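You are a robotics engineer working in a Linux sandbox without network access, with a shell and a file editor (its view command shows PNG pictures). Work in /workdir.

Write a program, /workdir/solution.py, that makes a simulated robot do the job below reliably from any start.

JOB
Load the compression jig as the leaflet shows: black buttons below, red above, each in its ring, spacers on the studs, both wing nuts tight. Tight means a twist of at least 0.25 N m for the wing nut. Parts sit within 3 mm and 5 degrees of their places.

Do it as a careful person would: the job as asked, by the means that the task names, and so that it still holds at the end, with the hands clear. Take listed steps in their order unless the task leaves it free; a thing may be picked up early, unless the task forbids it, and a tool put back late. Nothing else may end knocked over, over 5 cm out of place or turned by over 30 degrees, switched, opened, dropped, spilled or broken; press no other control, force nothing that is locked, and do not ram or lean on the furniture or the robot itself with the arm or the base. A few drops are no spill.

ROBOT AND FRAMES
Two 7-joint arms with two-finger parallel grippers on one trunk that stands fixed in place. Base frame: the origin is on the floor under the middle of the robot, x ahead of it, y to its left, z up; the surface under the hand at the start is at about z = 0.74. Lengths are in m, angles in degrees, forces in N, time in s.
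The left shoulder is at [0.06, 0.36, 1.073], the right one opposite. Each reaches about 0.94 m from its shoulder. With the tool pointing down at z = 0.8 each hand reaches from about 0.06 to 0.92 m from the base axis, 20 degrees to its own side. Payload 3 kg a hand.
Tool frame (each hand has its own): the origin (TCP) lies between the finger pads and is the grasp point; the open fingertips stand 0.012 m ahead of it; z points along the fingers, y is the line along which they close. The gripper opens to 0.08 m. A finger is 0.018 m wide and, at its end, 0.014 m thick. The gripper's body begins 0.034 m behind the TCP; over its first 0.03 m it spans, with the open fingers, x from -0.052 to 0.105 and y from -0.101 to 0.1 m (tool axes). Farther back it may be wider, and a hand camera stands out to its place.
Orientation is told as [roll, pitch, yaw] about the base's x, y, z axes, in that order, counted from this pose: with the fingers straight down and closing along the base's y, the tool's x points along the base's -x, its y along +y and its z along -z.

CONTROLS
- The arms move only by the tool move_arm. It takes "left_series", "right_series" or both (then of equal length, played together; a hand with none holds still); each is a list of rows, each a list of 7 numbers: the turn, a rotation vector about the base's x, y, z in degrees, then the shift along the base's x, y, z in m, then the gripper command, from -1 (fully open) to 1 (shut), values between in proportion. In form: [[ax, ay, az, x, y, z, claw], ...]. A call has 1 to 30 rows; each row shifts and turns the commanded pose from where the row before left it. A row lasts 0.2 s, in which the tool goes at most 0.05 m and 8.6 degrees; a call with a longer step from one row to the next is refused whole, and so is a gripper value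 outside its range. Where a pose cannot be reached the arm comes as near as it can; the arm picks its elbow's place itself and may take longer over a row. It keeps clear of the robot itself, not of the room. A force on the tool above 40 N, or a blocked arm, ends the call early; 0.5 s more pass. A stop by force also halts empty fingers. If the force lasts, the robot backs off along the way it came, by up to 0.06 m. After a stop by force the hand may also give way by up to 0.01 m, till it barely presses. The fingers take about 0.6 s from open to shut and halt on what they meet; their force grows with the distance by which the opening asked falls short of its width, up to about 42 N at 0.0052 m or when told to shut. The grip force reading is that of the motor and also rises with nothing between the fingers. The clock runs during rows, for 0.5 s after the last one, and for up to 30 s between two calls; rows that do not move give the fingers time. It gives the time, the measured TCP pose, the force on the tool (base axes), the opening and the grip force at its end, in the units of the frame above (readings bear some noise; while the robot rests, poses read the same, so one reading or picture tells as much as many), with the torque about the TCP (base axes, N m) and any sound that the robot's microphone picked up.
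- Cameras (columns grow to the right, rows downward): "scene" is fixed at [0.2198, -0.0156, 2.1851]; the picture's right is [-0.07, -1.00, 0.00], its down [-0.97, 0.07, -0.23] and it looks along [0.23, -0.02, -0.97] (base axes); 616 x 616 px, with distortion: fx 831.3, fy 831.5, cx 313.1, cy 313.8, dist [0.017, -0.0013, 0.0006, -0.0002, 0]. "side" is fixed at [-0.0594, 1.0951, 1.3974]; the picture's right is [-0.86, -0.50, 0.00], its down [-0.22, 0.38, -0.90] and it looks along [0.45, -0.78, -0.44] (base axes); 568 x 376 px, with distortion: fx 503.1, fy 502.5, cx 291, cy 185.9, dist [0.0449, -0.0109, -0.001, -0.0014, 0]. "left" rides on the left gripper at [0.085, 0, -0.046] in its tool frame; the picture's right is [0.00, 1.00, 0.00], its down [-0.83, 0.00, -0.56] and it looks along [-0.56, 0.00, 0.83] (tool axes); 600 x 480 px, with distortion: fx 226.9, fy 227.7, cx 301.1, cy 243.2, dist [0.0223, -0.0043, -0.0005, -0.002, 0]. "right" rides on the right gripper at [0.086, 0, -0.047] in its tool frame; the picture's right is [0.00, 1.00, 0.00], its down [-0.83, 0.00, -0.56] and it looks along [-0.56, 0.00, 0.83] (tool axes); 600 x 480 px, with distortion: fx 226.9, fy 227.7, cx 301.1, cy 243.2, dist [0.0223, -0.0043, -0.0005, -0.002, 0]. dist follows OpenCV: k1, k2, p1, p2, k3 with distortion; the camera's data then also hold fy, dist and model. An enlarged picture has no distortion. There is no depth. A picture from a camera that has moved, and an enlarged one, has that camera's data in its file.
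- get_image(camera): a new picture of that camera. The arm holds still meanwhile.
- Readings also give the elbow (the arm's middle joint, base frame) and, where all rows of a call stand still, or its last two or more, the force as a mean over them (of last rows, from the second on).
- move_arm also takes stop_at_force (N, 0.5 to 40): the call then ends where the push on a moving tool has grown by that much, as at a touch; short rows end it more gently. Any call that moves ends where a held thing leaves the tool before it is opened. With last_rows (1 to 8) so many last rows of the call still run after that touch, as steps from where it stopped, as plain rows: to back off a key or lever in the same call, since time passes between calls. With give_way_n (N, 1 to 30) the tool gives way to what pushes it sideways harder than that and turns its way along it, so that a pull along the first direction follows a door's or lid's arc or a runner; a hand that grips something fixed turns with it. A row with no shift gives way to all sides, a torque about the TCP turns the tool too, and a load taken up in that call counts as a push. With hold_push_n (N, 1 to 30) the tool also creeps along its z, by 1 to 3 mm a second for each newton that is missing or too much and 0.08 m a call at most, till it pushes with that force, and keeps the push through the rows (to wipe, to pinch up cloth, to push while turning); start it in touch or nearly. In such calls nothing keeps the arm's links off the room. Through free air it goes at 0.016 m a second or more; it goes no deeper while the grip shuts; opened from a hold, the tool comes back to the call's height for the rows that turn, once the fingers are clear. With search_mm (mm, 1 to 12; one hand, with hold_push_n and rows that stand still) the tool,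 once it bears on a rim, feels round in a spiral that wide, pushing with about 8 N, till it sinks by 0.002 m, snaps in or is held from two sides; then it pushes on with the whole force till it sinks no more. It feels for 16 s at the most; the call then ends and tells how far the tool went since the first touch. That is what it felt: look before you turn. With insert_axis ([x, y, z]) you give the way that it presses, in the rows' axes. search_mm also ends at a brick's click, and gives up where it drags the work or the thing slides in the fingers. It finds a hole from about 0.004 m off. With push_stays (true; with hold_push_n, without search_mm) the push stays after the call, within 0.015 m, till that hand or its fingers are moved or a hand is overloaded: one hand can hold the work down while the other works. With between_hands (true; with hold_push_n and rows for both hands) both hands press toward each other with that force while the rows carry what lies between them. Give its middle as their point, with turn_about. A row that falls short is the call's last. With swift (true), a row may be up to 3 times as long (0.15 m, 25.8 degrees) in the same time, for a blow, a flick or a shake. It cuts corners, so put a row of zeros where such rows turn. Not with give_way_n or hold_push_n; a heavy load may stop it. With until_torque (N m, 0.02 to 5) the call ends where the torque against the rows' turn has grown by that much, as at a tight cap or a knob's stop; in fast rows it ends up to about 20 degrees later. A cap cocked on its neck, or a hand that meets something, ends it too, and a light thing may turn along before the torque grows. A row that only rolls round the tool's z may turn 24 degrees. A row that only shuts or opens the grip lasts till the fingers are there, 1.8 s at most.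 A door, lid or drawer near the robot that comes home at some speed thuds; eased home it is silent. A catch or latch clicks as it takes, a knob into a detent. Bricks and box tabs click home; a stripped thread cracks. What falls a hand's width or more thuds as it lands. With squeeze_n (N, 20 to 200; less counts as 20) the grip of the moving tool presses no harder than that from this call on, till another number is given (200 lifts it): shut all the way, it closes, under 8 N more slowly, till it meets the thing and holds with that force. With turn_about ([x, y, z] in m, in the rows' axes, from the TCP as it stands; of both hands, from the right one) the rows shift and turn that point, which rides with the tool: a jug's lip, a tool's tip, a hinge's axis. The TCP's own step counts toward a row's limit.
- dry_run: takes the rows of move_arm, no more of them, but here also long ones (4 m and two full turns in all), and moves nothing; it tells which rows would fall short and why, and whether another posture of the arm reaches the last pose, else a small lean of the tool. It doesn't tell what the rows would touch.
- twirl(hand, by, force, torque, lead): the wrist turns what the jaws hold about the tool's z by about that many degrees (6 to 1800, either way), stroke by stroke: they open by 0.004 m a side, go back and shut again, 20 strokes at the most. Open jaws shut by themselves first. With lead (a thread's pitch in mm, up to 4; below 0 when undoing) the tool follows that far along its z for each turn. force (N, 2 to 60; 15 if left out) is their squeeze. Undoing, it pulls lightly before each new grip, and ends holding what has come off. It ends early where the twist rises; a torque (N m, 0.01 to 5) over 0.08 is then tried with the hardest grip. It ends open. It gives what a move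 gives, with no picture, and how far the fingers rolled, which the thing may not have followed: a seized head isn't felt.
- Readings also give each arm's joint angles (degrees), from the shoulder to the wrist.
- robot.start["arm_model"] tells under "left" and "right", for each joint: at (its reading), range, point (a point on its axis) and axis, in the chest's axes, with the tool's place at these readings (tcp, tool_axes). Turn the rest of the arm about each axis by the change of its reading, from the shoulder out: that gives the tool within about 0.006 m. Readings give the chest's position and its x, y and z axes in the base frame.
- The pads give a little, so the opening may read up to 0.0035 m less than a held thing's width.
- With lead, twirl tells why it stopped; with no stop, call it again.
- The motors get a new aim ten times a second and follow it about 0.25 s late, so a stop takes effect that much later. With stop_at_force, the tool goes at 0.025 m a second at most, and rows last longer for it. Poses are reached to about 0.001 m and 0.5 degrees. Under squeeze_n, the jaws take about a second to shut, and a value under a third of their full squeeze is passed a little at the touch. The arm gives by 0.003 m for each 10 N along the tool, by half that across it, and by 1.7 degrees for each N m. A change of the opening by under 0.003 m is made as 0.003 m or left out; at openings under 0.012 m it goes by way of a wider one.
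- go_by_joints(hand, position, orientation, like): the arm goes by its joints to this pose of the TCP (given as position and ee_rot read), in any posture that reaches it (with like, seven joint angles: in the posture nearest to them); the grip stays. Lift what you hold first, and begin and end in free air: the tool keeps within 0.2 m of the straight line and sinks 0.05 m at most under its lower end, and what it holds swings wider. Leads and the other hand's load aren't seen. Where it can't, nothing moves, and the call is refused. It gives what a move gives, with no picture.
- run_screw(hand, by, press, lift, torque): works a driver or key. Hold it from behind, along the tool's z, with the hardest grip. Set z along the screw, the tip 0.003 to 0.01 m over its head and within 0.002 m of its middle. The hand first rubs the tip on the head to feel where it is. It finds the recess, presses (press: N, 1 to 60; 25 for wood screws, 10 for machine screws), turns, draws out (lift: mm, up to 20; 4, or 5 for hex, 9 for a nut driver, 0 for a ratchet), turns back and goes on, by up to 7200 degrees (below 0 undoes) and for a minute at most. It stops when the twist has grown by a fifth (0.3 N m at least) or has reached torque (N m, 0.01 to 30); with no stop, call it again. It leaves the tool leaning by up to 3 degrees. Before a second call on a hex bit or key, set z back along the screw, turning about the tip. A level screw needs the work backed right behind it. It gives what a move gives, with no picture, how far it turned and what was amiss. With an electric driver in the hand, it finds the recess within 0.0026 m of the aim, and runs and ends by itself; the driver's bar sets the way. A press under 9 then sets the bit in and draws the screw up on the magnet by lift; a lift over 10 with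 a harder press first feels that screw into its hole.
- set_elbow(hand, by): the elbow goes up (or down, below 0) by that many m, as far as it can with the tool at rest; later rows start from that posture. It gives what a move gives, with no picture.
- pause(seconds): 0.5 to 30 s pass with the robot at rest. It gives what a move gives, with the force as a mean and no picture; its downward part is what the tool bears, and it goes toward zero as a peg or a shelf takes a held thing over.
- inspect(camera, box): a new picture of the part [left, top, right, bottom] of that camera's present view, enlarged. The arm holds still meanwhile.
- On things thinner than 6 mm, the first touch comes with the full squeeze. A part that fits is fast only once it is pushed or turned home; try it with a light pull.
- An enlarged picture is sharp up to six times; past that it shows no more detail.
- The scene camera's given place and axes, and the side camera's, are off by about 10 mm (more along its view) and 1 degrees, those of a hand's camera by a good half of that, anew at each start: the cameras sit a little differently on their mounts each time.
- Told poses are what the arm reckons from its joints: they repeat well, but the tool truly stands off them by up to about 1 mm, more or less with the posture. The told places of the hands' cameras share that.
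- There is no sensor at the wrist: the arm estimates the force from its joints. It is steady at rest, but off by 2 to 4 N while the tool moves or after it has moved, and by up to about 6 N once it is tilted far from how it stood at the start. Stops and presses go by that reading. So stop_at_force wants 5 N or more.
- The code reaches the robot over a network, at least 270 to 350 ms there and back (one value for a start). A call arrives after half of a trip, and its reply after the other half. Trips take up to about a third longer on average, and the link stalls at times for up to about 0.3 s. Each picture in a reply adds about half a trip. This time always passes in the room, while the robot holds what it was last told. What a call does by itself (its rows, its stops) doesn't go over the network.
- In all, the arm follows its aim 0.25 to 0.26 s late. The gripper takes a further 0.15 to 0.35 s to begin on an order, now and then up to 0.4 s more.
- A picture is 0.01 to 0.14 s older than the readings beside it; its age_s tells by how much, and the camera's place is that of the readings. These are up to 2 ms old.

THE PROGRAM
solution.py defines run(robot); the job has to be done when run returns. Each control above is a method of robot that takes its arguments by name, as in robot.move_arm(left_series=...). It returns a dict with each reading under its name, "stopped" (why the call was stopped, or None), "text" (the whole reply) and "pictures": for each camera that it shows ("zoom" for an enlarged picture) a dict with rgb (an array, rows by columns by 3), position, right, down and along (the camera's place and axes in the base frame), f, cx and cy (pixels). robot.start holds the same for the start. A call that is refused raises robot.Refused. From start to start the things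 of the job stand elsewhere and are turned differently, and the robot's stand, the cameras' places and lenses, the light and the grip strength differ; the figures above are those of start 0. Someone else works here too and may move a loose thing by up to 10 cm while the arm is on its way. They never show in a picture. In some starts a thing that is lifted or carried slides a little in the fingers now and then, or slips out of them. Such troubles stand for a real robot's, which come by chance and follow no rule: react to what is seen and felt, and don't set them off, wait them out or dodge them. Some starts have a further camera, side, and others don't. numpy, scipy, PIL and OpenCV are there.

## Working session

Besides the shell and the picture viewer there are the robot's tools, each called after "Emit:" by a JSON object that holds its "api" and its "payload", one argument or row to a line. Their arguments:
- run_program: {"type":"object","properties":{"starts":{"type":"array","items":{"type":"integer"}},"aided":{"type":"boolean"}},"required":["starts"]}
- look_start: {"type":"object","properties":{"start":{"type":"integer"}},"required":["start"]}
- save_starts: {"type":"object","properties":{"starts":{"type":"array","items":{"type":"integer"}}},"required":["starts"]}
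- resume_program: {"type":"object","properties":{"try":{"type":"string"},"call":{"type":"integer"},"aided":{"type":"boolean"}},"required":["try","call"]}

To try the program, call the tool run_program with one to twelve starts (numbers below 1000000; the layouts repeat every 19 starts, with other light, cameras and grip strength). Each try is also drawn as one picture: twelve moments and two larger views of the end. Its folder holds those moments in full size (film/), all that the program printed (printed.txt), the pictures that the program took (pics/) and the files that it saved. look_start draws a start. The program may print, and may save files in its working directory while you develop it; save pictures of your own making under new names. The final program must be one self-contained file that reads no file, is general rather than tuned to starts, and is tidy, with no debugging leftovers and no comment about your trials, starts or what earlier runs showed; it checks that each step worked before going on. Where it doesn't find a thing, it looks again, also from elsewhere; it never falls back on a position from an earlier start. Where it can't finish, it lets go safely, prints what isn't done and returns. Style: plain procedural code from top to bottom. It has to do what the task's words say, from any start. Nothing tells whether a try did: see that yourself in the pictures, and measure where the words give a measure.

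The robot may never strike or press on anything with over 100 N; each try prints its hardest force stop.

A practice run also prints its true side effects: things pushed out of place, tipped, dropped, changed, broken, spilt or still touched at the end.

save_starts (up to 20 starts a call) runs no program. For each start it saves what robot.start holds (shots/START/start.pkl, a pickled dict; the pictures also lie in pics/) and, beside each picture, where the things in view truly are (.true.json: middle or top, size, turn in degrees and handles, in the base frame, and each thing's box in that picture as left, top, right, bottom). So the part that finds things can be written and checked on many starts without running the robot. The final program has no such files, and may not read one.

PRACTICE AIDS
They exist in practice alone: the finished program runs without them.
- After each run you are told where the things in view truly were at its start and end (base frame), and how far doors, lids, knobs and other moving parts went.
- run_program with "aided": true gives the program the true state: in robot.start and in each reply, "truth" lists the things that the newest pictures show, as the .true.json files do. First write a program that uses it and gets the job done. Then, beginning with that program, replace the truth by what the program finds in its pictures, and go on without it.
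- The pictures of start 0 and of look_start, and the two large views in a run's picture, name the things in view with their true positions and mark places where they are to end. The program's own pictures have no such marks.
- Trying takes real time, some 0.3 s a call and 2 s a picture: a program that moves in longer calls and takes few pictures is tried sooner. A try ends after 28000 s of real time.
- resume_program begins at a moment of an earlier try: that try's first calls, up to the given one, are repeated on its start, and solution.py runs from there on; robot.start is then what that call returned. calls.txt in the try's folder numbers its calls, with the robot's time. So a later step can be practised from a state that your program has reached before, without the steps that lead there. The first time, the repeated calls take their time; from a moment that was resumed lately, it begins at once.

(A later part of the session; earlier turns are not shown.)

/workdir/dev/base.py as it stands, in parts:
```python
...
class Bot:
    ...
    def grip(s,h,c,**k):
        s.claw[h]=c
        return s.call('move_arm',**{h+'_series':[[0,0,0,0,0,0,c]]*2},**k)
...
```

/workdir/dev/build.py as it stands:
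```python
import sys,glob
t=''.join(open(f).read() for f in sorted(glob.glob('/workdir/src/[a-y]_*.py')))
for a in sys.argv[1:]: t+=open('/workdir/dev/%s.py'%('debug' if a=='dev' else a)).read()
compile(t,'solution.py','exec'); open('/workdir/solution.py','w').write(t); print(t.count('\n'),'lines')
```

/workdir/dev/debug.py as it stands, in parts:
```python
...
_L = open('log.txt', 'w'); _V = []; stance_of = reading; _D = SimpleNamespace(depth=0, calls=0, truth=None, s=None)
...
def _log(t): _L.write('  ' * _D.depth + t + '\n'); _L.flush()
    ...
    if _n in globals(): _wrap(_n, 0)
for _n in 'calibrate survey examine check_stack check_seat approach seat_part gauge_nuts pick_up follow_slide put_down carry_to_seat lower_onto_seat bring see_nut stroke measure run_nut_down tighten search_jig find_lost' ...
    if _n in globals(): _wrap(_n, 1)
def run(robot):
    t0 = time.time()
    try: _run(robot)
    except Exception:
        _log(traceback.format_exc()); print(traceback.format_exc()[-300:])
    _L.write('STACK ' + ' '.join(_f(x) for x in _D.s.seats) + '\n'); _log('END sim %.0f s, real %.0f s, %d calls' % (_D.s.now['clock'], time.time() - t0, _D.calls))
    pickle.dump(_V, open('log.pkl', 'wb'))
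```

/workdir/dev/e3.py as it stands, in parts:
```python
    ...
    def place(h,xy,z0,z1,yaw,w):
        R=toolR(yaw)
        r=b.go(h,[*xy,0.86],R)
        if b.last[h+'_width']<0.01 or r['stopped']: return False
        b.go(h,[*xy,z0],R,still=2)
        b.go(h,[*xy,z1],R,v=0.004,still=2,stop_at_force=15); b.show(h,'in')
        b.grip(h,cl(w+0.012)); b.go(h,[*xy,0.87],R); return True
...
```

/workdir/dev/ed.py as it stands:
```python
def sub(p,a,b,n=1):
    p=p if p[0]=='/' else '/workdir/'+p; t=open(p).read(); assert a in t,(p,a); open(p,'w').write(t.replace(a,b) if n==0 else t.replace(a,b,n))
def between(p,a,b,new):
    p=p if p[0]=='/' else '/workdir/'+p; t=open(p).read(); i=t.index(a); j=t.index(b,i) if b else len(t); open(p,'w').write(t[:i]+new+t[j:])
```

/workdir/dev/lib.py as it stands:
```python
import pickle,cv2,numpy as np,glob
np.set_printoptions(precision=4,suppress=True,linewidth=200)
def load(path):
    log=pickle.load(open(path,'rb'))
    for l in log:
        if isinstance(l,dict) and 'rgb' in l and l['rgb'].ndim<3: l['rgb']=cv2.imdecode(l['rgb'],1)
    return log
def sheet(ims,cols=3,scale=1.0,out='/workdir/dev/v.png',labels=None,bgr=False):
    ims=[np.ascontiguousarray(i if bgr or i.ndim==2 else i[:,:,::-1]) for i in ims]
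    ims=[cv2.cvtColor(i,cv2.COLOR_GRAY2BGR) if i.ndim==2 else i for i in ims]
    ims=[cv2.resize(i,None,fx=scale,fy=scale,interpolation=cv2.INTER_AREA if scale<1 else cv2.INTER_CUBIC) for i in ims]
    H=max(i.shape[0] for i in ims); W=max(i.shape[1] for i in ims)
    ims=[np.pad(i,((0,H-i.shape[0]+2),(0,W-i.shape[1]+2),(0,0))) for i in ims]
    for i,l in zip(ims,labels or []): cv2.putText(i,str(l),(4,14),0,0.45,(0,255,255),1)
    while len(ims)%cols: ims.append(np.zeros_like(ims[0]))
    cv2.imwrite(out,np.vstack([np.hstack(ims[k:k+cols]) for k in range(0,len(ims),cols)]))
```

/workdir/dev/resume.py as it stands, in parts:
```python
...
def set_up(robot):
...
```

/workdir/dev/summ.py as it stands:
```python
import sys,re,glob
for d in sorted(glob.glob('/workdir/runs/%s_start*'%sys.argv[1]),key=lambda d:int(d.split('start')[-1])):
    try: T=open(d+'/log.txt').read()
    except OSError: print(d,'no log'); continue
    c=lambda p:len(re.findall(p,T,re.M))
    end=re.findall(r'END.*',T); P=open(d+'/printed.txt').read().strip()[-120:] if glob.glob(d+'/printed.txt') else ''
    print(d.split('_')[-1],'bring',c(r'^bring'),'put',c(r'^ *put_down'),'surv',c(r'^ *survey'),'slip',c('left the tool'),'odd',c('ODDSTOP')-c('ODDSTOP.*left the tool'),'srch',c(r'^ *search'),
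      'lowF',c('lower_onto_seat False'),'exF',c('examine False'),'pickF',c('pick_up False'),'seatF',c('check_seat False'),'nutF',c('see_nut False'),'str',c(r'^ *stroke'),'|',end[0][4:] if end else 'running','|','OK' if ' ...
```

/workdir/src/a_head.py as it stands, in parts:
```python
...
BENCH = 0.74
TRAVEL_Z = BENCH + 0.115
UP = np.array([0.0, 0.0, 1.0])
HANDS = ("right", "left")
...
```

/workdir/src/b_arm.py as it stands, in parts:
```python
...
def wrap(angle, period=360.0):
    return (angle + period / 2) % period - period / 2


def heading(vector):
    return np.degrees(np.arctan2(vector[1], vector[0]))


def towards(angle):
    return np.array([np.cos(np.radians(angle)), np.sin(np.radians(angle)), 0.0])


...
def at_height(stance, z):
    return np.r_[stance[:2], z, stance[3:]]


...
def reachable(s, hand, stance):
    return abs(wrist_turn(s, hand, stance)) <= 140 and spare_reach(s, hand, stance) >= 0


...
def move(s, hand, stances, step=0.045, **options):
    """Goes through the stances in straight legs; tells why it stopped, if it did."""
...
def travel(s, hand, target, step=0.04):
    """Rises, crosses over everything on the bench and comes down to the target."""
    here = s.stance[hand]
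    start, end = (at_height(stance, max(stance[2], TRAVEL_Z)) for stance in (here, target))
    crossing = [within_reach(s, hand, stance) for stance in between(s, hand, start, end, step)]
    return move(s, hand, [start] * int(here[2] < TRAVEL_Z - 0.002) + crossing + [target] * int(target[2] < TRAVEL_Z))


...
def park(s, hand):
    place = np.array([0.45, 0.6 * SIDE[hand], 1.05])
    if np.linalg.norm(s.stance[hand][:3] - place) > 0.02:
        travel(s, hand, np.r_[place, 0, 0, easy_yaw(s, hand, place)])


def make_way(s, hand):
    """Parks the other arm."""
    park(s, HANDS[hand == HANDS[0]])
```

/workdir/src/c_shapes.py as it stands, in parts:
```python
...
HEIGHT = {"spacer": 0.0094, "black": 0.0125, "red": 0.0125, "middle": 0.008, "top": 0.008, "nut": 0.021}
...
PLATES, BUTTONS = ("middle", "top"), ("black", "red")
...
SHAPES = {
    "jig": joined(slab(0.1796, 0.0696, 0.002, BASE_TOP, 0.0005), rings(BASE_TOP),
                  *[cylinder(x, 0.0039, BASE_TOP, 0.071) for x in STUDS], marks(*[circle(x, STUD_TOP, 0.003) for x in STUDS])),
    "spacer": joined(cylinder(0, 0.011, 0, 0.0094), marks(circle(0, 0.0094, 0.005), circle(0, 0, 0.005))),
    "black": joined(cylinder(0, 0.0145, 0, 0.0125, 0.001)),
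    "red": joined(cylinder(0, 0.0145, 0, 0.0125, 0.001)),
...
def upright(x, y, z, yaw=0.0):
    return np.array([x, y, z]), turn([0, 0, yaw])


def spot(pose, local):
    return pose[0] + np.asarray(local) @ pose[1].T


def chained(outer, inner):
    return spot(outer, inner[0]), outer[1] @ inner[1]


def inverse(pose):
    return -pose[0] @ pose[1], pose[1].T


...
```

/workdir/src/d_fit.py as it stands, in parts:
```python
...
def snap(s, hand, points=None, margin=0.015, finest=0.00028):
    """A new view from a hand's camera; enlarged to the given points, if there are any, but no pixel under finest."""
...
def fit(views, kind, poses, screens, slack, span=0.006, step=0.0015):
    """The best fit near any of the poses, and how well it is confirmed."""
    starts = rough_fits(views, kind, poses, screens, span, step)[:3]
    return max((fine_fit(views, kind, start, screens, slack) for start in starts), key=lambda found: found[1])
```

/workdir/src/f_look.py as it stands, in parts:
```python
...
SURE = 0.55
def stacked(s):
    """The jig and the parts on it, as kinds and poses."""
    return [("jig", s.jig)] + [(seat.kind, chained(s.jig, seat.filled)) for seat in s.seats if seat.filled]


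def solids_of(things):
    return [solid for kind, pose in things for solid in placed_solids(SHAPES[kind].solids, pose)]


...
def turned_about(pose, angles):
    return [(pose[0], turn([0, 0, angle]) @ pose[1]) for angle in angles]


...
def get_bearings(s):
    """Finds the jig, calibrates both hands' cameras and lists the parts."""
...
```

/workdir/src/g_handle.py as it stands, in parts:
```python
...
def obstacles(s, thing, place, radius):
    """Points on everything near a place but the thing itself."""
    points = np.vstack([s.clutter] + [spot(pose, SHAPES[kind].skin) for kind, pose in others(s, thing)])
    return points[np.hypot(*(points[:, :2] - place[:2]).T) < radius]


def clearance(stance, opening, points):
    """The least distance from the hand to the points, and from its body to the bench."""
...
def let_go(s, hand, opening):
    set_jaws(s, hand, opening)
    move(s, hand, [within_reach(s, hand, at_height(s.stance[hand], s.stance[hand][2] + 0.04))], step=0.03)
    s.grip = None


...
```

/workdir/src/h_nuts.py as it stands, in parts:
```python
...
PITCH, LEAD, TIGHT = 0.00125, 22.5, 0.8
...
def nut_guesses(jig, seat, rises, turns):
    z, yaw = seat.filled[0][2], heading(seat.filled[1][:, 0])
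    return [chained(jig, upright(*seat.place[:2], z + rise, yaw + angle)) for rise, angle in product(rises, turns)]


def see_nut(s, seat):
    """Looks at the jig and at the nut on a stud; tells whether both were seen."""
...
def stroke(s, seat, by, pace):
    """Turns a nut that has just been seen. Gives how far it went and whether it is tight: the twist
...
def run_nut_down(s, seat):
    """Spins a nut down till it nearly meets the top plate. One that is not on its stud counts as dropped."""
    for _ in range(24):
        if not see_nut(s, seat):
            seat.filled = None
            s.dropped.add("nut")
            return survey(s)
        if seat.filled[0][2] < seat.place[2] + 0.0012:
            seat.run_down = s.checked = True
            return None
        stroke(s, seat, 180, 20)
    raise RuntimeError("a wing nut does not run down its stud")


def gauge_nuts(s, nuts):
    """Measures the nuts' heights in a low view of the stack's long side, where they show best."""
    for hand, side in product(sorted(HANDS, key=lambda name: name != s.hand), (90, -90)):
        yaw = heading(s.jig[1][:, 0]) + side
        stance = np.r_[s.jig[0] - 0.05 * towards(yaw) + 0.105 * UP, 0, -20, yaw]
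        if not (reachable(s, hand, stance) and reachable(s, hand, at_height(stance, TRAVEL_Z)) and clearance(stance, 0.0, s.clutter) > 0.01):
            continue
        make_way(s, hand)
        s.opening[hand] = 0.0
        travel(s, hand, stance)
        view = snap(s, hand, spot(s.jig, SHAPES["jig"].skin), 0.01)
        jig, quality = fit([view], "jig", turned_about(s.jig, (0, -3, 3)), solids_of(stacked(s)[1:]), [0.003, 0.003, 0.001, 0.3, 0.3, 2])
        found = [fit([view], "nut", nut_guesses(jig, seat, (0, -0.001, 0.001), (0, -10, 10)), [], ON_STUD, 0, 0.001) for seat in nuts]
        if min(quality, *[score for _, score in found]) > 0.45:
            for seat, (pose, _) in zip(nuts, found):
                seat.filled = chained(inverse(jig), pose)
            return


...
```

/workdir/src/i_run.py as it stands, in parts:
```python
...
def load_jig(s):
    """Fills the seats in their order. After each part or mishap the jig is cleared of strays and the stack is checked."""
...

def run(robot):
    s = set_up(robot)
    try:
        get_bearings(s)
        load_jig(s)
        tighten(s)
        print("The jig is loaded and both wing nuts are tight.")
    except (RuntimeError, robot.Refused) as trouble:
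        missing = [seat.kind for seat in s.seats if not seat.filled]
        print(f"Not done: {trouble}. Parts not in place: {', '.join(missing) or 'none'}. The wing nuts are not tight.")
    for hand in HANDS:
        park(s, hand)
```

```bash
cd /workdir && python3 - <<'E'
exec(open('dev/ed.py').read())
between('src/h_nuts.py','def gauge_nuts',None,'''def side_stances(s):
    """Hands and stances, with the jaws shut, from which a camera sees the stack's long side from low down."""
    points = obstacles(s, None, s.jig[0], 0.3)
    for hand, side in product(sorted(HANDS, key=lambda name: name != s.hand), (90, -90)):
        yaw = heading(s.jig[1][:, 0]) + side
        stance = np.r_[s.jig[0] - 0.05 * towards(yaw) + 0.08 * UP, 0, -30, yaw]
        if reachable(s, hand, stance) and reachable(s, hand, at_height(stance, TRAVEL_Z)) and clearance(stance, 0.0, points) > 0.01:
            yield hand, stance


def gauge_nuts(s, nuts):
    """The gaps between the nuts and the top plate, from the side where they show best, or else as seen from above."""
    for hand, stance in side_stances(s):
        make_way(s, hand)
        s.opening[hand] = 0.0
        travel(s, hand, stance)
        view = snap(s, hand, spot(s.jig, SHAPES["jig"].skin), 0.01)
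        jig, quality = fit([view], "jig", turned_about(s.jig, (0, -3, 3)), solids_of(stacked(s)[1:]), [0.003, 0.003, 0.001, 0.3, 0.3, 2])
        found = [fit([view], "top", [chained(jig, upright(0, 0, nuts[0].place[2] - HEIGHT["top"]))], [], [0.001, 0.001, 0.0005, 0.2, 0.2, 1], 0, 0.001)]
        for seat in nuts:
            view = snap(s, hand, spot(chained(jig, seat.filled), SHAPES["nut"].skin), 0.006, 0.00012)
            guesses = nut_guesses(jig, seat, np.arange(-0.002, 0.003, 0.0005), range(-15, 16, 5))
            found.append(fit([view], "nut", guesses, [], [0.0007, 0.0007, 0.003, 0.4, 0.4, 6], 0.001, 0.0005))
        if min(quality, *[score for _, score in found]) > SURE:
            return [chained(inverse(found[0][0]), pose)[0][2] - HEIGHT["top"] for pose, _ in found[1:]]
    return [seat.filled[0][2] - seat.place[2] for seat in nuts]


def tighten(s):
    """Brings both nuts down to the plate, then tightens them by turns and in short strokes, so that the plate stays level."""
    nuts = [seat for seat in s.seats if seat.kind == "nut"]
    to_go, tight = [360 * gap / PITCH for gap in gauge_nuts(s, nuts)], [False, False]
    for _ in range(40):
        k = tight.index(False) if any(tight) else int(np.argmax(to_go))
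        expected = heading(nuts[k].filled[1][:, 0])
        if not see_nut(s, nuts[k]):
            raise RuntimeError("a wing nut is not seen on its stud")
        to_go[k] += wrap(heading(nuts[k].filled[1][:, 0]) - expected, 180)
        by = np.clip(to_go[k] - min(to_go[1 - k] - 35, 0), 70, 180)
        turned, tight[k] = stroke(s, nuts[k], by, 20 if to_go[k] > by else 10)
        to_go[k] -= turned
        if all(tight):
            return
    raise RuntimeError("the wing nuts did not come tight")


''')
sub('src/h_nuts.py','seat.place[2] + 0.0012:','seat.place[2] + 0.0016:')
E
cat > dev/t8.py <<'E'
exec(open('/workdir/dev/env.py').read())
import json
for st in range(19):
    s=set_up(SimpleNamespace(start=pickle.load(open(f'/workdir/shots/{st}/start.pkl','rb'))))
    T=json.load(open(glob.glob(f'/workdir/shots/{st}/pics/*scene*.true.json')[0]))
    T=T if isinstance(T,list) else T.get('things',T)
    J=[t for t in T if 'jig' in t['name']][0]
    s.jig=upright(*J['centre'][:2],BENCH,J['yaw']); s.clutter=np.zeros((0,3))
    for x in s.seats: x.filled=upright(*x.place,90)
    print(st,np.round(s.jig[0][:2],2),J['yaw'],[(h[0],round(x[5])) for h,x in side_stances(s)])
E
python3 dev/t8.py
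```

```text
0 [0.57 0.  ] -90.0 []
1 [0.64 0.04] -1.0 []
2 [0.6  0.02] 179.0 []
3 [ 0.5  -0.01] 10.0 []
4 [0.52 0.  ] -90.0 []
5 [0.57 0.01] -85.0 []
6 [ 0.55 -0.06] -77.0 []
7 [ 0.66 -0.13] -136.0 []
8 [0.69 0.07] -61.0 []
9 [ 0.45 -0.28] -29.0 []
10 [0.53 0.02] 8.0 []
11 [ 0.54 -0.2 ] 57.0 []
12 [ 0.55 -0.13] 41.0 []
13 [0.4  0.09] 165.0 []
14 [ 0.61 -0.18] -178.0 []
15 [0.72 0.  ] -90.0 []
16 [ 0.64 -0.19] -79.0 []
17 [ 0.62 -0.07] -23.0 []
18 [0.55 0.  ] -14.0 []
```

```bash
cd /workdir && cat >> dev/t8.py <<'E'
points = obstacles(s, None, s.jig[0], 0.3); yaw=heading(s.jig[1][:,0])+90
for back,z in ((0.05,0.08),(0.055,0.08),(0.055,0.083),(0.06,0.08)):
    print(back,z,clearance(np.r_[s.jig[0] - back * towards(yaw) + z * UP, 0, -30, yaw],0,points))
E
python3 dev/t8.py | tail -4
```

```text
0.05 0.08 0.00705898025027554
0.055 0.08 0.0062799805080148265
0.055 0.083 0.009224116548947442
0.06 0.08 0.00627604101895531
```

```bash
cd /workdir && sed -i "s/upright(\*x.place,90)/upright(*x.place,90*(x.kind=='nut'))/" dev/t8.py && python3 dev/t8.py
```

```text
0 [0.57 0.  ] -90.0 [('r', 0), ('r', -180), ('l', 0), ('l', -180)]
1 [0.64 0.04] -1.0 [('r', 89), ('l', -91)]
2 [0.6  0.02] 179.0 [('r', 89), ('l', 269)]
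3 [ 0.5  -0.01] 10.0 [('r', 100), ('l', -80)]
4 [0.52 0.  ] -90.0 [('r', 0), ('r', -180), ('l', 0), ('l', -180)]
5 [0.57 0.01] -85.0 [('r', 5), ('r', -175), ('l', 5), ('l', -175)]
6 [ 0.55 -0.06] -77.0 [('r', 13), ('r', -167), ('l', 13), ('l', -167)]
7 [ 0.66 -0.13] -136.0 [('r', -46), ('r', -226), ('l', -46)]
8 [0.69 0.07] -61.0 [('r', 29), ('l', 29), ('l', -151)]
9 [ 0.45 -0.28] -29.0 [('l', -119)]
10 [0.53 0.02] 8.0 [('r', 98), ('l', -82)]
11 [ 0.54 -0.2 ] 57.0 [('r', 147), ('r', -33), ('l', -33)]
12 [ 0.55 -0.13] 41.0 [('r', 131), ('r', -49), ('l', -49)]
13 [0.4  0.09] 165.0 [('r', 75), ('l', 255)]
14 [ 0.61 -0.18] -178.0 [('r', -268), ('l', -88)]
15 [0.72 0.  ] -90.0 [('r', 0), ('l', 0)]
16 [ 0.64 -0.19] -79.0 [('r', 11), ('r', -169), ('l', 11)]
17 [ 0.62 -0.07] -23.0 [('r', 67), ('l', -113)]
18 [0.55 0.  ] -14.0 [('r', 76), ('l', -104)]
0.05 0.08 0.019676074929067398
0.055 0.08 0.023199259433733542
0.055 0.083 0.025255728245314857
0.06 0.08 0.027189397785406622
```

```bash
cd /workdir && python3 - <<'E'
exec(open('dev/ed.py').read())
between('src/i_run.py','def run(robot):',None,'''def give_up(s, trouble):
    """Says what is left undone, puts a held part back where it was taken from and lets go."""
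    missing = [seat.kind for seat in s.seats if not seat.filled]
    print(f"Not done: {trouble}. Parts not in place: {', '.join(missing) or 'none'}. The wing nuts are not tight.")
    if s.grip:
        travel(s, s.hand, at_height(s.grip.stance, s.grip.stance[2] + 0.012))
        move(s, s.hand, [s.grip.stance], stop_at_force=8)
    let_go(s, s.hand, min(s.now[s.hand + "_width"] + 0.012, 0.08))


def run(robot):
    s = set_up(robot)
    try:
        get_bearings(s)
        load_jig(s)
        tighten(s)
        print("The jig is loaded and both wing nuts are tight.")
    except Exception as trouble:
        give_up(s, trouble)
    for hand in HANDS:
        park(s, hand)
''')
sub('dev/debug.py',"def run(robot):\n    t0","""_give_up = give_up
def give_up(s, trouble):
    _log(traceback.format_exc()); _give_up(s, trouble)
def _evaluate(robot):
    T = robot.get_image(camera='scene').get('truth') or []
    J = [t for t in T if t['name'] == 'compression jig']
    if not J: return
    jp = upright(*J[0]['centre'][:2], BENCH, J[0]['yaw']); out = []; worst = 0
    for seat in _D.s.seats:
        nm = {'black': 'rub', 'red': 'rub', 'nut': 'win'}.get(seat.kind, seat.kind[:3])
        q = min(((np.array(t['centre']) - jp[0]) @ jp[1] - seat.place - UP * HEIGHT[seat.kind] / 2 for t in T if t['name'].startswith(nm)), key=np.linalg.norm, default=UP) * 1e3
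        if seat.kind in BUTTONS: out.append('%.1f' % np.hypot(*q[:2]))
        elif seat.kind == 'nut': out.append('n%.1f' % q[2])
        worst = max(worst, np.linalg.norm(q))
    _L.write('EVAL worst %.1f: %s\\n' % (worst, ' '.join(out)))
def run(robot):
    t0""")
sub('dev/debug.py',"    _L.write('STACK '","    if _D.truth: _evaluate(robot)\n    _L.write('STACK '")
sub('dev/debug.py',"stroke measure","stroke feel_for_stud measure")
sub('dev/summ.py',"'OK' if 'is loaded' in P else P.replace('\\n',' '))","'OK' if 'is loaded' in P else P.replace('\\n',' '),*re.findall(r'EVAL (.*)',T))")
sub('dev/summ.py',"c(r'^ *search')","c(r'^ *feel_for_stud')")
sub('dev/summ.py',"c('left the tool'),'odd'","c('ODDSTOP.*left the tool'),'odd'")
E
python3 dev/build.py dev
```

```text
1481 lines
```

Emit:
{"api": "run_program", "payload": {
  "starts": [1,3,4,6,8,9,10,11,12,13,14,15],
  "aided": true
}}

```text
start 1: the program ran to its end; ended at 853 s after 440 calls; force stops 0; side effects: none; picture: runs/029_start1/film.png
truly, at the start (base frame, m): compression jig middle [0.642, 0.038, 0.776], turned -1.0 degrees; spacer ring middle [0.768, 0.348, 0.745], turned 55.0 degrees; spacer ring middle [0.685, 0.293, 0.745], turned -141.0 degrees; rubber button middle [0.735, -0.187, 0.746], turned 22.0 degrees; rubber button middle [0.712, -0.131, 0.746], turned 56.0 degrees; rubber button middle [0.724, -0.464, 0.746], turned -52.0 degrees; middle plate middle [0.768, 0.211, 0.758], turned -106.0 degrees; spacer ring middle [0.878, 0.436, 0.745], turned 120.0 degrees; spacer ring middle [0.612, 0.355, 0.745], turned -124.0 degrees; rubber button middle [0.64, -0.278, 0.746], turned -111.0 degrees; rubber button middle [0.768, -0.097, 0.746], turned -54.0 degrees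; rubber button middle [0.859, 0.055, 0.746], turned -73.0 degrees; top plate middle [0.844, 0.189, 0.758], turned -106.0 degrees; wing nut middle [0.84, -0.333, 0.75], turned 64.0 degrees; wing nut middle [0.834, -0.106, 0.75], turned -15.0 degrees; plate rest middle [0.806, 0.2, 0.747], turned -106.0 degrees
truly, at the end (base frame, m): compression jig middle [0.642, 0.038, 0.776], turned -1.0 degrees; spacer ring middle [0.709, 0.036, 0.783], turned 69.0 degrees; spacer ring middle [0.709, 0.036, 0.763], turned -112.0 degrees; rubber button middle [0.678, 0.037, 0.764], turned -39.0 degrees; rubber button middle [0.643, 0.038, 0.764], turned 11.0 degrees; rubber button middle [0.607, 0.039, 0.764], turned -53.0 degrees; middle plate middle [0.643, 0.038, 0.774], turned -1.0 degrees; spacer ring middle [0.576, 0.039, 0.783], turned 59.0 degrees; spacer ring middle [0.575, 0.039, 0.763], turned -124.0 degrees; rubber button middle [0.608, 0.039, 0.785], turned -141.0 degrees; rubber button middle [0.642, 0.038, 0.785], turned -71.0 degrees; rubber button middle [0.677, 0.037, 0.785], turned -149.0 degrees; top plate middle [0.643, 0.038, 0.799], turned -1.0 degrees; wing nut middle [0.761, -0.28, 0.75], turned 71.0 degrees; wing nut middle [0.701, -0.06, 0.75], turned 70.0 degrees
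Not done: a part (nut) cannot be taken. Parts not in place: nut, nut. The wing nuts are not tight.

start 3: the program ran to its end; ended at 901 s after 445 calls; force stops 0; side effects: none; picture: runs/029_start3/film.png
truly, at the start (base frame, m): compression jig middle [0.505, -0.008, 0.776], turned 10.0 degrees; spacer ring middle [0.688, 0.057, 0.745], turned 95.0 degrees; spacer ring middle [0.652, 0.431, 0.745], turned -94.0 degrees; rubber button middle [0.485, 0.087, 0.746], turned -164.0 degrees; rubber button middle [0.538, -0.341, 0.746], turned 172.0 degrees; rubber button middle [0.376, -0.159, 0.746], turned -152.0 degrees; middle plate middle [0.548, 0.183, 0.758], turned -89.0 degrees; spacer ring middle [0.396, 0.386, 0.745], turned -49.0 degrees; spacer ring middle [0.492, 0.349, 0.745], turned -35.0 degrees; rubber button middle [0.607, -0.163, 0.746], turned -5.0 degrees; rubber button middle [0.602, -0.385, 0.746], turned -102.0 degrees; rubber button middle [0.519, -0.487, 0.746], turned 159.0 degrees; top plate middle [0.628, 0.185, 0.758], turned -89.0 degrees; wing nut middle [0.671, -0.176, 0.75], turned 0.0 degrees; wing nut middle [0.496, -0.171, 0.75], turned -128.0 degrees; plate rest middle [0.588, 0.184, 0.747], turned -89.0 degrees
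truly, at the end (base frame, m): compression jig middle [0.505, -0.008, 0.776], turned 10.0 degrees; spacer ring middle [0.439, -0.02, 0.763], turned 74.0 degrees; spacer ring middle [0.57, 0.004, 0.783], turned -143.0 degrees; rubber button middle [0.504, -0.008, 0.764], turned 132.0 degrees; rubber button middle [0.539, -0.002, 0.764], turned 167.0 degrees; rubber button middle [0.47, -0.014, 0.764], turned 143.0 degrees; middle plate middle [0.504, -0.009, 0.774], turned -170.0 degrees; spacer ring middle [0.438, -0.02, 0.783], turned -175.0 degrees; spacer ring middle [0.571, 0.004, 0.763], turned -159.0 degrees; rubber button middle [0.504, -0.008, 0.784], turned -131.0 degrees; rubber button middle [0.471, -0.013, 0.784], turned -106.0 degrees; rubber button middle [0.539, -0.003, 0.784], turned 169.0 degrees; top plate middle [0.504, -0.008, 0.795], turned -170.0 degrees; wing nut middle [0.571, 0.004, 0.809], turned -145.0 degrees; wing nut middle [0.439, -0.02, 0.809], turned -127.0 degrees
The jig is loaded and both wing nuts are tight.

start 4: the program ran to its end; ended at 1336 s after 637 calls; force stops 0; side effects: none; picture: runs/029_start4/film.png
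truly, at the start (base frame, m): compression jig middle [0.518, 0.0, 0.776], turned -90.0 degrees; spacer ring middle [0.603, 0.417, 0.745], turned -44.0 degrees; spacer ring middle [0.65, 0.332, 0.745], turned 156.0 degrees; rubber button middle [0.588, -0.215, 0.746], turned -1.0 degrees; rubber button middle [0.397, -0.364, 0.746], turned -14.0 degrees; rubber button middle [0.658, 0.011, 0.746], turned -37.0 degrees; middle plate middle [0.466, 0.279, 0.758], turned -114.0 degrees; spacer ring middle [0.653, 0.404, 0.745], turned -12.0 degrees; spacer ring middle [0.411, 0.027, 0.745], turned 107.0 degrees; rubber button middle [0.45, -0.104, 0.746], turned -104.0 degrees; rubber button middle [0.584, -0.378, 0.746], turned -173.0 degrees; rubber button middle [0.404, -0.299, 0.746], turned 51.0 degrees; top plate middle [0.539, 0.247, 0.758], turned -114.0 degrees; wing nut middle [0.628, -0.271, 0.75], turned -62.0 degrees; wing nut middle [0.385, -0.048, 0.75], turned 88.0 degrees; plate rest middle [0.502, 0.263, 0.747], turned -114.0 degrees
truly, at the end (base frame, m): compression jig middle [0.517, -0.001, 0.776], turned -89.0 degrees; spacer ring middle [0.516, 0.066, 0.783], turned -85.0 degrees; spacer ring middle [0.515, 0.065, 0.763], turned 111.0 degrees; rubber button middle [0.518, -0.036, 0.764], turned 1.0 degrees; rubber button middle [0.517, 0.034, 0.764], turned 32.0 degrees; rubber button middle [0.517, -0.002, 0.764], turned -171.0 degrees; middle plate middle [0.518, -0.002, 0.774], turned -89.0 degrees; spacer ring middle [0.518, -0.068, 0.783], turned -87.0 degrees; spacer ring middle [0.52, -0.068, 0.763], turned 124.0 degrees; rubber button middle [0.517, -0.001, 0.784], turned -73.0 degrees; rubber button middle [0.516, 0.035, 0.784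], turned -141.0 degrees; rubber button middle [0.519, -0.036, 0.784], turned 67.0 degrees; top plate middle [0.517, -0.001, 0.794], turned -88.0 degrees; wing nut middle [0.519, -0.068, 0.809], turned 42.0 degrees; wing nut middle [0.516, 0.066, 0.809], turned -10.0 degrees
The jig is loaded and both wing nuts are tight.

start 6: the program ran to its end; ended at 1361 s after 696 calls; force stops 0; side effects: none; picture: runs/029_start6/film.png
truly, at the start (base frame, m): compression jig middle [0.547, -0.058, 0.776], turned -77.0 degrees; spacer ring middle [0.726, 0.055, 0.745], turned 59.0 degrees; spacer ring middle [0.464, 0.054, 0.745], turned -180.0 degrees; rubber button middle [0.633, -0.167, 0.746], turned 6.0 degrees; rubber button middle [0.624, -0.355, 0.746], turned -89.0 degrees; rubber button middle [0.354, -0.198, 0.746], turned -15.0 degrees; middle plate middle [0.552, 0.173, 0.758], turned -91.0 degrees; spacer ring middle [0.434, 0.261, 0.745], turned 40.0 degrees; spacer ring middle [0.759, 0.216, 0.745], turned 26.0 degrees; rubber button middle [0.444, -0.352, 0.746], turned -73.0 degrees; rubber button middle [0.481, -0.262, 0.746], turned -82.0 degrees; rubber button middle [0.577, -0.392, 0.746], turned 180.0 degrees; top plate middle [0.632, 0.172, 0.758], turned -91.0 degrees; wing nut middle [0.57, -0.331, 0.75], turned -137.0 degrees; wing nut middle [0.583, -0.249, 0.75], turned 91.0 degrees; plate rest middle [0.592, 0.172, 0.747], turned -91.0 degrees
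truly, at the end (base frame, m): compression jig middle [0.545, -0.059, 0.776], turned -77.0 degrees; spacer ring middle [0.531, 0.007, 0.763], turned 117.0 degrees; spacer ring middle [0.56, -0.124, 0.763], turned 178.0 degrees; rubber button middle [0.545, -0.059, 0.764], turned 49.0 degrees; rubber button middle [0.536, -0.024, 0.764], turned 17.0 degrees; rubber button middle [0.553, -0.093, 0.764], turned 7.0 degrees; middle plate middle [0.545, -0.059, 0.774], turned -77.0 degrees; spacer ring middle [0.53, 0.007, 0.783], turned 32.0 degrees; spacer ring middle [0.56, -0.124, 0.783], turned -5.0 degrees; rubber button middle [0.553, -0.092, 0.784], turned -30.0 degrees; rubber button middle [0.546, -0.058, 0.784], turned -13.0 degrees; rubber button middle [0.538, -0.025, 0.784], turned -137.0 degrees; top plate middle [0.546, -0.059, 0.794], turned -77.0 degrees; wing nut middle [0.53, 0.007, 0.809], turned -160.0 degrees; wing nut middle [0.56, -0.124, 0.809], turned -176.0 degrees
The jig is loaded and both wing nuts are tight.

start 8: the program ran to its end; ended at 1069 s after 513 calls; force stops 0; side effects: none; picture: runs/029_start8/film.png
truly, at the start (base frame, m): compression jig middle [0.686, 0.068, 0.776], turned -61.0 degrees; spacer ring middle [0.519, 0.259, 0.745], turned 41.0 degrees; spacer ring middle [0.775, 0.274, 0.745], turned -72.0 degrees; rubber button middle [0.792, -0.095, 0.746], turned 78.0 degrees; rubber button middle [0.53, -0.025, 0.746], turned 35.0 degrees; rubber button middle [0.584, -0.067, 0.746], turned 94.0 degrees; middle plate middle [0.613, 0.265, 0.758], turned -90.0 degrees; spacer ring middle [0.652, 0.399, 0.745], turned -126.0 degrees; spacer ring middle [0.763, 0.354, 0.745], turned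 77.0 degrees; rubber button middle [0.761, -0.199, 0.746], turned -144.0 degrees; rubber button middle [0.747, -0.323, 0.746], turned -114.0 degrees; rubber button middle [0.476, -0.163, 0.746], turned -83.0 degrees; top plate middle [0.693, 0.265, 0.758], turned -90.0 degrees; wing nut middle [0.528, -0.101, 0.75], turned -38.0 degrees; wing nut middle [0.676, -0.278, 0.75], turned 104.0 degrees; plate rest middle [0.653, 0.265, 0.747], turned -90.0 degrees
truly, at the end (base frame, m): compression jig middle [0.68, 0.065, 0.776], turned -55.0 degrees; spacer ring middle [0.641, 0.119, 0.763], turned 47.0 degrees; spacer ring middle [0.719, 0.011, 0.763], turned -98.0 degrees; rubber button middle [0.699, 0.037, 0.764], turned -111.0 degrees; rubber button middle [0.659, 0.094, 0.764], turned 86.0 degrees; rubber button middle [0.681, 0.065, 0.764], turned 129.0 degrees; middle plate middle [0.68, 0.066, 0.774], turned -55.0 degrees; spacer ring middle [0.64, 0.119, 0.783], turned -132.0 degrees; spacer ring middle [0.719, 0.01, 0.783], turned 25.0 degrees; rubber button middle [0.679, 0.065, 0.784], turned -78.0 degrees; rubber button middle [0.659, 0.094, 0.784], turned -34.0 degrees; rubber button middle [0.7, 0.037, 0.784], turned -34.0 degrees; top plate middle [0.679, 0.065, 0.794], turned -55.0 degrees; wing nut middle [0.718, 0.01, 0.809], turned 90.0 degrees; wing nut middle [0.641, 0.119, 0.809], turned -18.0 degrees
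The jig is loaded and both wing nuts are tight.

start 9: the program ran to its end; ended at 1305 s after 633 calls; force stops 0; side effects: none; picture: runs/029_start9/film.png
truly, at the start (base frame, m): compression jig middle [0.448, -0.281, 0.776], turned -29.0 degrees; spacer ring middle [0.373, -0.064, 0.745], turned 110.0 degrees; spacer ring middle [0.626, 0.36, 0.745], turned -21.0 degrees; rubber button middle [0.664, -0.239, 0.746], turned -9.0 degrees; rubber button middle [0.592, -0.226, 0.746], turned -33.0 degrees; rubber button middle [0.611, -0.332, 0.746], turned 154.0 degrees; middle plate middle [0.529, 0.157, 0.758], turned -97.0 degrees; spacer ring middle [0.453, 0.28, 0.745], turned 43.0 degrees; spacer ring middle [0.548, 0.279, 0.745], turned -100.0 degrees; rubber button middle [0.699, 0.185, 0.746], turned 166.0 degrees; rubber button middle [0.518, -0.06, 0.746], turned 7.0 degrees; rubber button middle [0.677, -0.4, 0.746], turned 38.0 degrees; top plate middle [0.608, 0.147, 0.758], turned -97.0 degrees; wing nut middle [0.508, -0.454, 0.75], turned 169.0 degrees; wing nut middle [0.599, -0.166, 0.75], turned -22.0 degrees; plate rest middle [0.569, 0.152, 0.747], turned -97.0 degrees
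truly, at the end (base frame, m): compression jig middle [0.441, -0.285, 0.776], turned -33.0 degrees; spacer ring middle [0.497, -0.321, 0.763], turned -14.0 degrees; spacer ring middle [0.385, -0.249, 0.783], turned -84.0 degrees; rubber button middle [0.411, -0.268, 0.764], turned -101.0 degrees; rubber button middle [0.441, -0.286, 0.764], turned -126.0 degrees; rubber button middle [0.47, -0.305, 0.764], turned -44.0 degrees; middle plate middle [0.442, -0.285, 0.774], turned 148.0 degrees; spacer ring middle [0.385, -0.249, 0.763], turned 10.0 degrees; spacer ring middle [0.498, -0.321, 0.783], turned -132.0 degrees; rubber button middle [0.412, -0.266, 0.784], turned 180.0 degrees; rubber button middle [0.442, -0.286, 0.784], turned 6.0 degrees; rubber button middle [0.471, -0.306, 0.784], turned -114.0 degrees; top plate middle [0.442, -0.285, 0.794], turned -32.0 degrees; wing nut middle [0.497, -0.322, 0.809], turned -40.0 degrees; wing nut middle [0.385, -0.249, 0.809], turned -12.0 degrees
The jig is loaded and both wing nuts are tight.

start 10: the program ran to its end; ended at 1215 s after 574 calls; force stops 0; side effects: none; picture: runs/029_start10/film.png
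truly, at the start (base frame, m): compression jig middle [0.531, 0.015, 0.776], turned 8.0 degrees; spacer ring middle [0.378, 0.131, 0.745], turned -169.0 degrees; spacer ring middle [0.656, 0.479, 0.745], turned 71.0 degrees; rubber button middle [0.702, -0.332, 0.746], turned -48.0 degrees; rubber button middle [0.42, -0.177, 0.746], turned -47.0 degrees; rubber button middle [0.552, -0.13, 0.746], turned 168.0 degrees; middle plate middle [0.543, 0.189, 0.758], turned -81.0 degrees; spacer ring middle [0.488, 0.544, 0.745], turned 165.0 degrees; spacer ring middle [0.576, 0.361, 0.745], turned -11.0 degrees; rubber button middle [0.763, 0.226, 0.746], turned 71.0 degrees; rubber button middle [0.614, -0.256, 0.746], turned -51.0 degrees; rubber button middle [0.636, -0.091, 0.746], turned 68.0 degrees; top plate middle [0.622, 0.202, 0.758], turned -81.0 degrees; wing nut middle [0.734, -0.106, 0.75], turned 81.0 degrees; wing nut middle [0.639, -0.335, 0.75], turned -98.0 degrees; plate rest middle [0.582, 0.196, 0.747], turned -81.0 degrees
truly, at the end (base frame, m): compression jig middle [0.53, 0.012, 0.776], turned 5.0 degrees; spacer ring middle [0.463, 0.006, 0.763], turned 165.0 degrees; spacer ring middle [0.463, 0.006, 0.783], turned -10.0 degrees; rubber button middle [0.564, 0.016, 0.764], turned -57.0 degrees; rubber button middle [0.494, 0.009, 0.764], turned -101.0 degrees; rubber button middle [0.531, 0.013, 0.764], turned 144.0 degrees; middle plate middle [0.529, 0.012, 0.774], turned -175.0 degrees; spacer ring middle [0.596, 0.018, 0.783], turned -175.0 degrees; spacer ring middle [0.596, 0.018, 0.763], turned 39.0 degrees; rubber button middle [0.564, 0.016, 0.784], turned 136.0 degrees; rubber button middle [0.495, 0.008, 0.784], turned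 -93.0 degrees; rubber button middle [0.53, 0.012, 0.784], turned 87.0 degrees; top plate middle [0.53, 0.012, 0.794], turned -174.0 degrees; wing nut middle [0.463, 0.006, 0.809], turned -43.0 degrees; wing nut middle [0.596, 0.018, 0.809], turned -91.0 degrees
The jig is loaded and both wing nuts are tight.

start 11: the program ran to its end; ended at 1028 s after 490 calls; force stops 0; side effects: none; picture: runs/029_start11/film.png
truly, at the start (base frame, m): compression jig middle [0.543, -0.199, 0.776], turned 57.0 degrees; spacer ring middle [0.678, -0.056, 0.745], turned 46.0 degrees; spacer ring middle [0.511, 0.314, 0.745], turned -89.0 degrees; rubber button middle [0.501, 0.037, 0.746], turned -156.0 degrees; rubber button middle [0.671, -0.275, 0.746], turned 56.0 degrees; rubber button middle [0.564, -0.348, 0.746], turned 103.0 degrees; middle plate middle [0.623, 0.088, 0.758], turned -71.0 degrees; spacer ring middle [0.45, 0.155, 0.745], turned 177.0 degrees; spacer ring middle [0.71, 0.269, 0.745], turned 165.0 degrees; rubber button middle [0.731, -0.21, 0.746], turned 155.0 degrees; rubber button middle [0.703, -0.116, 0.746], turned 146.0 degrees; rubber button middle [0.616, -0.412, 0.746], turned -168.0 degrees; top plate middle [0.699, 0.114, 0.758], turned -71.0 degrees; wing nut middle [0.652, -0.214, 0.75], turned 120.0 degrees; wing nut middle [0.658, -0.321, 0.75], turned -3.0 degrees; plate rest middle [0.661, 0.101, 0.747], turned -71.0 degrees
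truly, at the end (base frame, m): compression jig middle [0.537, -0.198, 0.776], turned 57.0 degrees; spacer ring middle [0.501, -0.254, 0.763], turned 29.0 degrees; spacer ring middle [0.573, -0.142, 0.783], turned -137.0 degrees; rubber button middle [0.555, -0.167, 0.764], turned 171.0 degrees; rubber button middle [0.536, -0.197, 0.764], turned 38.0 degrees; rubber button middle [0.518, -0.227, 0.764], turned 86.0 degrees; middle plate middle [0.537, -0.197, 0.774], turned -123.0 degrees; spacer ring middle [0.573, -0.141, 0.763], turned 129.0 degrees; spacer ring middle [0.501, -0.254, 0.783], turned 117.0 degrees; rubber button middle [0.555, -0.168, 0.784], turned 167.0 degrees; rubber button middle [0.537, -0.198, 0.784], turned 144.0 degrees; rubber button middle [0.518, -0.228, 0.784], turned -156.0 degrees; top plate middle [0.537, -0.198, 0.794], turned -123.0 degrees; wing nut middle [0.5, -0.254, 0.809], turned 15.0 degrees; wing nut middle [0.573, -0.141, 0.809], turned -99.0 degrees
The jig is loaded and both wing nuts are tight.

start 12: the program ran to its end; ended at 1046 s after 481 calls; force stops 0; side effects: none; picture: runs/029_start12/film.png
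truly, at the start (base frame, m): compression jig middle [0.553, -0.128, 0.776], turned 41.0 degrees; spacer ring middle [0.676, -0.111, 0.745], turned 26.0 degrees; spacer ring middle [0.666, 0.246, 0.745], turned 43.0 degrees; rubber button middle [0.6, -0.405, 0.746], turned -76.0 degrees; rubber button middle [0.676, -0.249, 0.746], turned 54.0 degrees; rubber button middle [0.747, -0.023, 0.746], turned 112.0 degrees; middle plate middle [0.661, 0.116, 0.758], turned -81.0 degrees; spacer ring middle [0.732, 0.371, 0.745], turned -2.0 degrees; spacer ring middle [0.509, -0.013, 0.745], turned 166.0 degrees; rubber button middle [0.766, -0.174, 0.746], turned -152.0 degrees; rubber button middle [0.704, -0.177, 0.746], turned -160.0 degrees; rubber button middle [0.718, -0.343, 0.746], turned 59.0 degrees; top plate middle [0.74, 0.129, 0.758], turned -81.0 degrees; wing nut middle [0.934, -0.422, 0.75], turned 64.0 degrees; wing nut middle [0.565, -0.253, 0.75], turned 164.0 degrees; plate rest middle [0.701, 0.123, 0.747], turned -81.0 degrees
truly, at the end (base frame, m): compression jig middle [0.547, -0.128, 0.776], turned 42.0 degrees; spacer ring middle [0.596, -0.082, 0.763], turned 55.0 degrees; spacer ring middle [0.497, -0.173, 0.783], turned -4.0 degrees; rubber button middle [0.572, -0.104, 0.764], turned -79.0 degrees; rubber button middle [0.546, -0.128, 0.764], turned 52.0 degrees; rubber button middle [0.52, -0.15, 0.764], turned 95.0 degrees; middle plate middle [0.547, -0.127, 0.774], turned -137.0 degrees; spacer ring middle [0.595, -0.083, 0.783], turned -50.0 degrees; spacer ring middle [0.497, -0.173, 0.763], turned 119.0 degrees; rubber button middle [0.52, -0.151, 0.784], turned -125.0 degrees; rubber button middle [0.546, -0.127, 0.784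], turned -117.0 degrees; rubber button middle [0.572, -0.104, 0.784], turned 86.0 degrees; top plate middle [0.546, -0.128, 0.794], turned -138.0 degrees; wing nut middle [0.596, -0.083, 0.809], turned -160.0 degrees; wing nut middle [0.497, -0.173, 0.809], turned -20.0 degrees
The jig is loaded and both wing nuts are tight.

start 13: the program ran to its end; ended at 1145 s after 542 calls; force stops 0; side effects: none; picture: runs/029_start13/film.png
truly, at the start (base frame, m): compression jig middle [0.4, 0.094, 0.776], turned 165.0 degrees; spacer ring middle [0.656, 0.436, 0.745], turned 42.0 degrees; spacer ring middle [0.44, 0.182, 0.745], turned -19.0 degrees; rubber button middle [0.302, -0.221, 0.746], turned -36.0 degrees; rubber button middle [0.588, 0.112, 0.746], turned 150.0 degrees; rubber button middle [0.559, -0.02, 0.746], turned 119.0 degrees; middle plate middle [0.565, 0.242, 0.758], turned -71.0 degrees; spacer ring middle [0.413, 0.284, 0.745], turned 49.0 degrees; spacer ring middle [0.483, 0.475, 0.745], turned -142.0 degrees; rubber button middle [0.542, 0.046, 0.746], turned -26.0 degrees; rubber button middle [0.479, -0.078, 0.746], turned 54.0 degrees; rubber button middle [0.526, -0.165, 0.746], turned -171.0 degrees; top plate middle [0.64, 0.267, 0.758], turned -71.0 degrees; wing nut middle [0.534, -0.253, 0.75], turned 175.0 degrees; wing nut middle [0.656, 0.036, 0.75], turned 157.0 degrees; plate rest middle [0.603, 0.255, 0.747], turned -71.0 degrees
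truly, at the end (base frame, m): compression jig middle [0.399, 0.097, 0.776], turned 168.0 degrees; spacer ring middle [0.334, 0.11, 0.783], turned 73.0 degrees; spacer ring middle [0.465, 0.084, 0.763], turned 45.0 degrees; rubber button middle [0.365, 0.104, 0.764], turned 57.0 degrees; rubber button middle [0.399, 0.097, 0.764], turned -177.0 degrees; rubber button middle [0.433, 0.089, 0.764], turned -118.0 degrees; middle plate middle [0.399, 0.097, 0.774], turned -11.0 degrees; spacer ring middle [0.334, 0.11, 0.763], turned 126.0 degrees; spacer ring middle [0.464, 0.083, 0.783], turned 177.0 degrees; rubber button middle [0.4, 0.096, 0.784], turned -37.0 degrees; rubber button middle [0.433, 0.089, 0.784], turned 144.0 degrees; rubber button middle [0.365, 0.104, 0.784], turned -77.0 degrees; top plate middle [0.398, 0.097, 0.794], turned -11.0 degrees; wing nut middle [0.333, 0.11, 0.809], turned 45.0 degrees; wing nut middle [0.465, 0.083, 0.809], turned 13.0 degrees
The jig is loaded and both wing nuts are tight.

start 14: the program ran to its end; ended at 924 s after 457 calls; force stops 0; side effects: none; picture: runs/029_start14/film.png
truly, at the start (base frame, m): compression jig middle [0.609, -0.181, 0.776], turned -178.0 degrees; spacer ring middle [0.86, 0.183, 0.745], turned 82.0 degrees; spacer ring middle [0.758, -0.024, 0.745], turned -60.0 degrees; rubber button middle [0.601, -0.332, 0.746], turned -145.0 degrees; rubber button middle [0.736, -0.253, 0.746], turned -166.0 degrees; rubber button middle [0.857, -0.1, 0.746], turned 172.0 degrees; middle plate middle [0.652, 0.136, 0.758], turned -92.0 degrees; spacer ring middle [0.493, 0.124, 0.745], turned 44.0 degrees; spacer ring middle [0.807, 0.357, 0.745], turned 6.0 degrees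; rubber button middle [0.836, 0.107, 0.746], turned -112.0 degrees; rubber button middle [0.67, -0.385, 0.746], turned 42.0 degrees; rubber button middle [0.693, -0.044, 0.746], turned -177.0 degrees; top plate middle [0.732, 0.134, 0.758], turned -92.0 degrees; wing nut middle [0.753, -0.307, 0.75], turned 157.0 degrees; wing nut middle [0.672, -0.313, 0.75], turned 61.0 degrees; plate rest middle [0.692, 0.135, 0.747], turned -92.0 degrees
truly, at the end (base frame, m): compression jig middle [0.606, -0.182, 0.776], turned -180.0 degrees; spacer ring middle [0.539, -0.182, 0.783], turned -8.0 degrees; spacer ring middle [0.539, -0.182, 0.763], turned -89.0 degrees; rubber button middle [0.571, -0.182, 0.764], turned -174.0 degrees; rubber button middle [0.605, -0.182, 0.764], turned 150.0 degrees; rubber button middle [0.641, -0.181, 0.764], turned 157.0 degrees; middle plate middle [0.606, -0.182, 0.774], turned -180.0 degrees; spacer ring middle [0.672, -0.181, 0.763], turned -15.0 degrees; spacer ring middle [0.672, -0.181, 0.783], turned -132.0 degrees; rubber button middle [0.641, -0.182, 0.784], turned -112.0 degrees; rubber button middle [0.571, -0.181, 0.784], turned -3.0 degrees; rubber button middle [0.607, -0.182, 0.784], turned 154.0 degrees; top plate middle [0.606, -0.182, 0.794], turned 180.0 degrees; wing nut middle [0.673, -0.181, 0.809], turned 118.0 degrees; wing nut middle [0.539, -0.182, 0.809], turned 153.0 degrees
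The jig is loaded and both wing nuts are tight.

start 15: the program ran to its end; ended at 1017 s after 496 calls; force stops 0; side effects: none; picture: runs/029_start15/film.png
truly, at the start (base frame, m): compression jig middle [0.718, 0.0, 0.776], turned -90.0 degrees; spacer ring middle [0.635, -0.067, 0.745], turned 58.0 degrees; spacer ring middle [0.724, 0.388, 0.745], turned 139.0 degrees; rubber button middle [0.692, -0.214, 0.746], turned 111.0 degrees; rubber button middle [0.549, -0.282, 0.746], turned 29.0 degrees; rubber button middle [0.536, -0.362, 0.746], turned 81.0 degrees; middle plate middle [0.772, 0.23, 0.758], turned -66.0 degrees; spacer ring middle [0.639, 0.111, 0.745], turned -120.0 degrees; spacer ring middle [0.656, 0.259, 0.745], turned -95.0 degrees; rubber button middle [0.807, -0.075, 0.746], turned -49.0 degrees; rubber button middle [0.635, -0.182, 0.746], turned -54.0 degrees; rubber button middle [0.679, -0.385, 0.746], turned -133.0 degrees; top plate middle [0.846, 0.262, 0.758], turned -66.0 degrees; wing nut middle [0.571, -0.055, 0.75], turned -117.0 degrees; wing nut middle [0.818, -0.192, 0.75], turned -147.0 degrees
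truly, at the end (base frame, m): compression jig middle [0.717, -0.002, 0.776], turned -87.0 degrees; spacer ring middle [0.719, -0.068, 0.763], turned 121.0 degrees; spacer ring middle [0.714, 0.065, 0.783], turned 112.0 degrees; rubber button middle [0.717, -0.001, 0.764], turned -172.0 degrees; rubber button middle [0.719, -0.036, 0.764], turned 62.0 degrees; rubber button middle [0.715, 0.034, 0.764], turned 129.0 degrees; middle plate middle [0.717, -0.001, 0.774], turned -88.0 degrees; spacer ring middle [0.714, 0.065, 0.763], turned -70.0 degrees; spacer ring middle [0.72, -0.068, 0.783], turned -132.0 degrees; rubber button middle [0.716, -0.002, 0.784], turned -152.0 degrees; rubber button middle [0.719, -0.035, 0.784], turned -21.0 degrees; rubber button middle [0.716, 0.033, 0.784], turned -86.0 degrees; top plate middle [0.717, -0.002, 0.794], turned -87.0 degrees; wing nut middle [0.72, -0.069, 0.809], turned 112.0 degrees; wing nut middle [0.714, 0.065, 0.809], turned 157.0 degrees
The jig is loaded and both wing nuts are tight.
```

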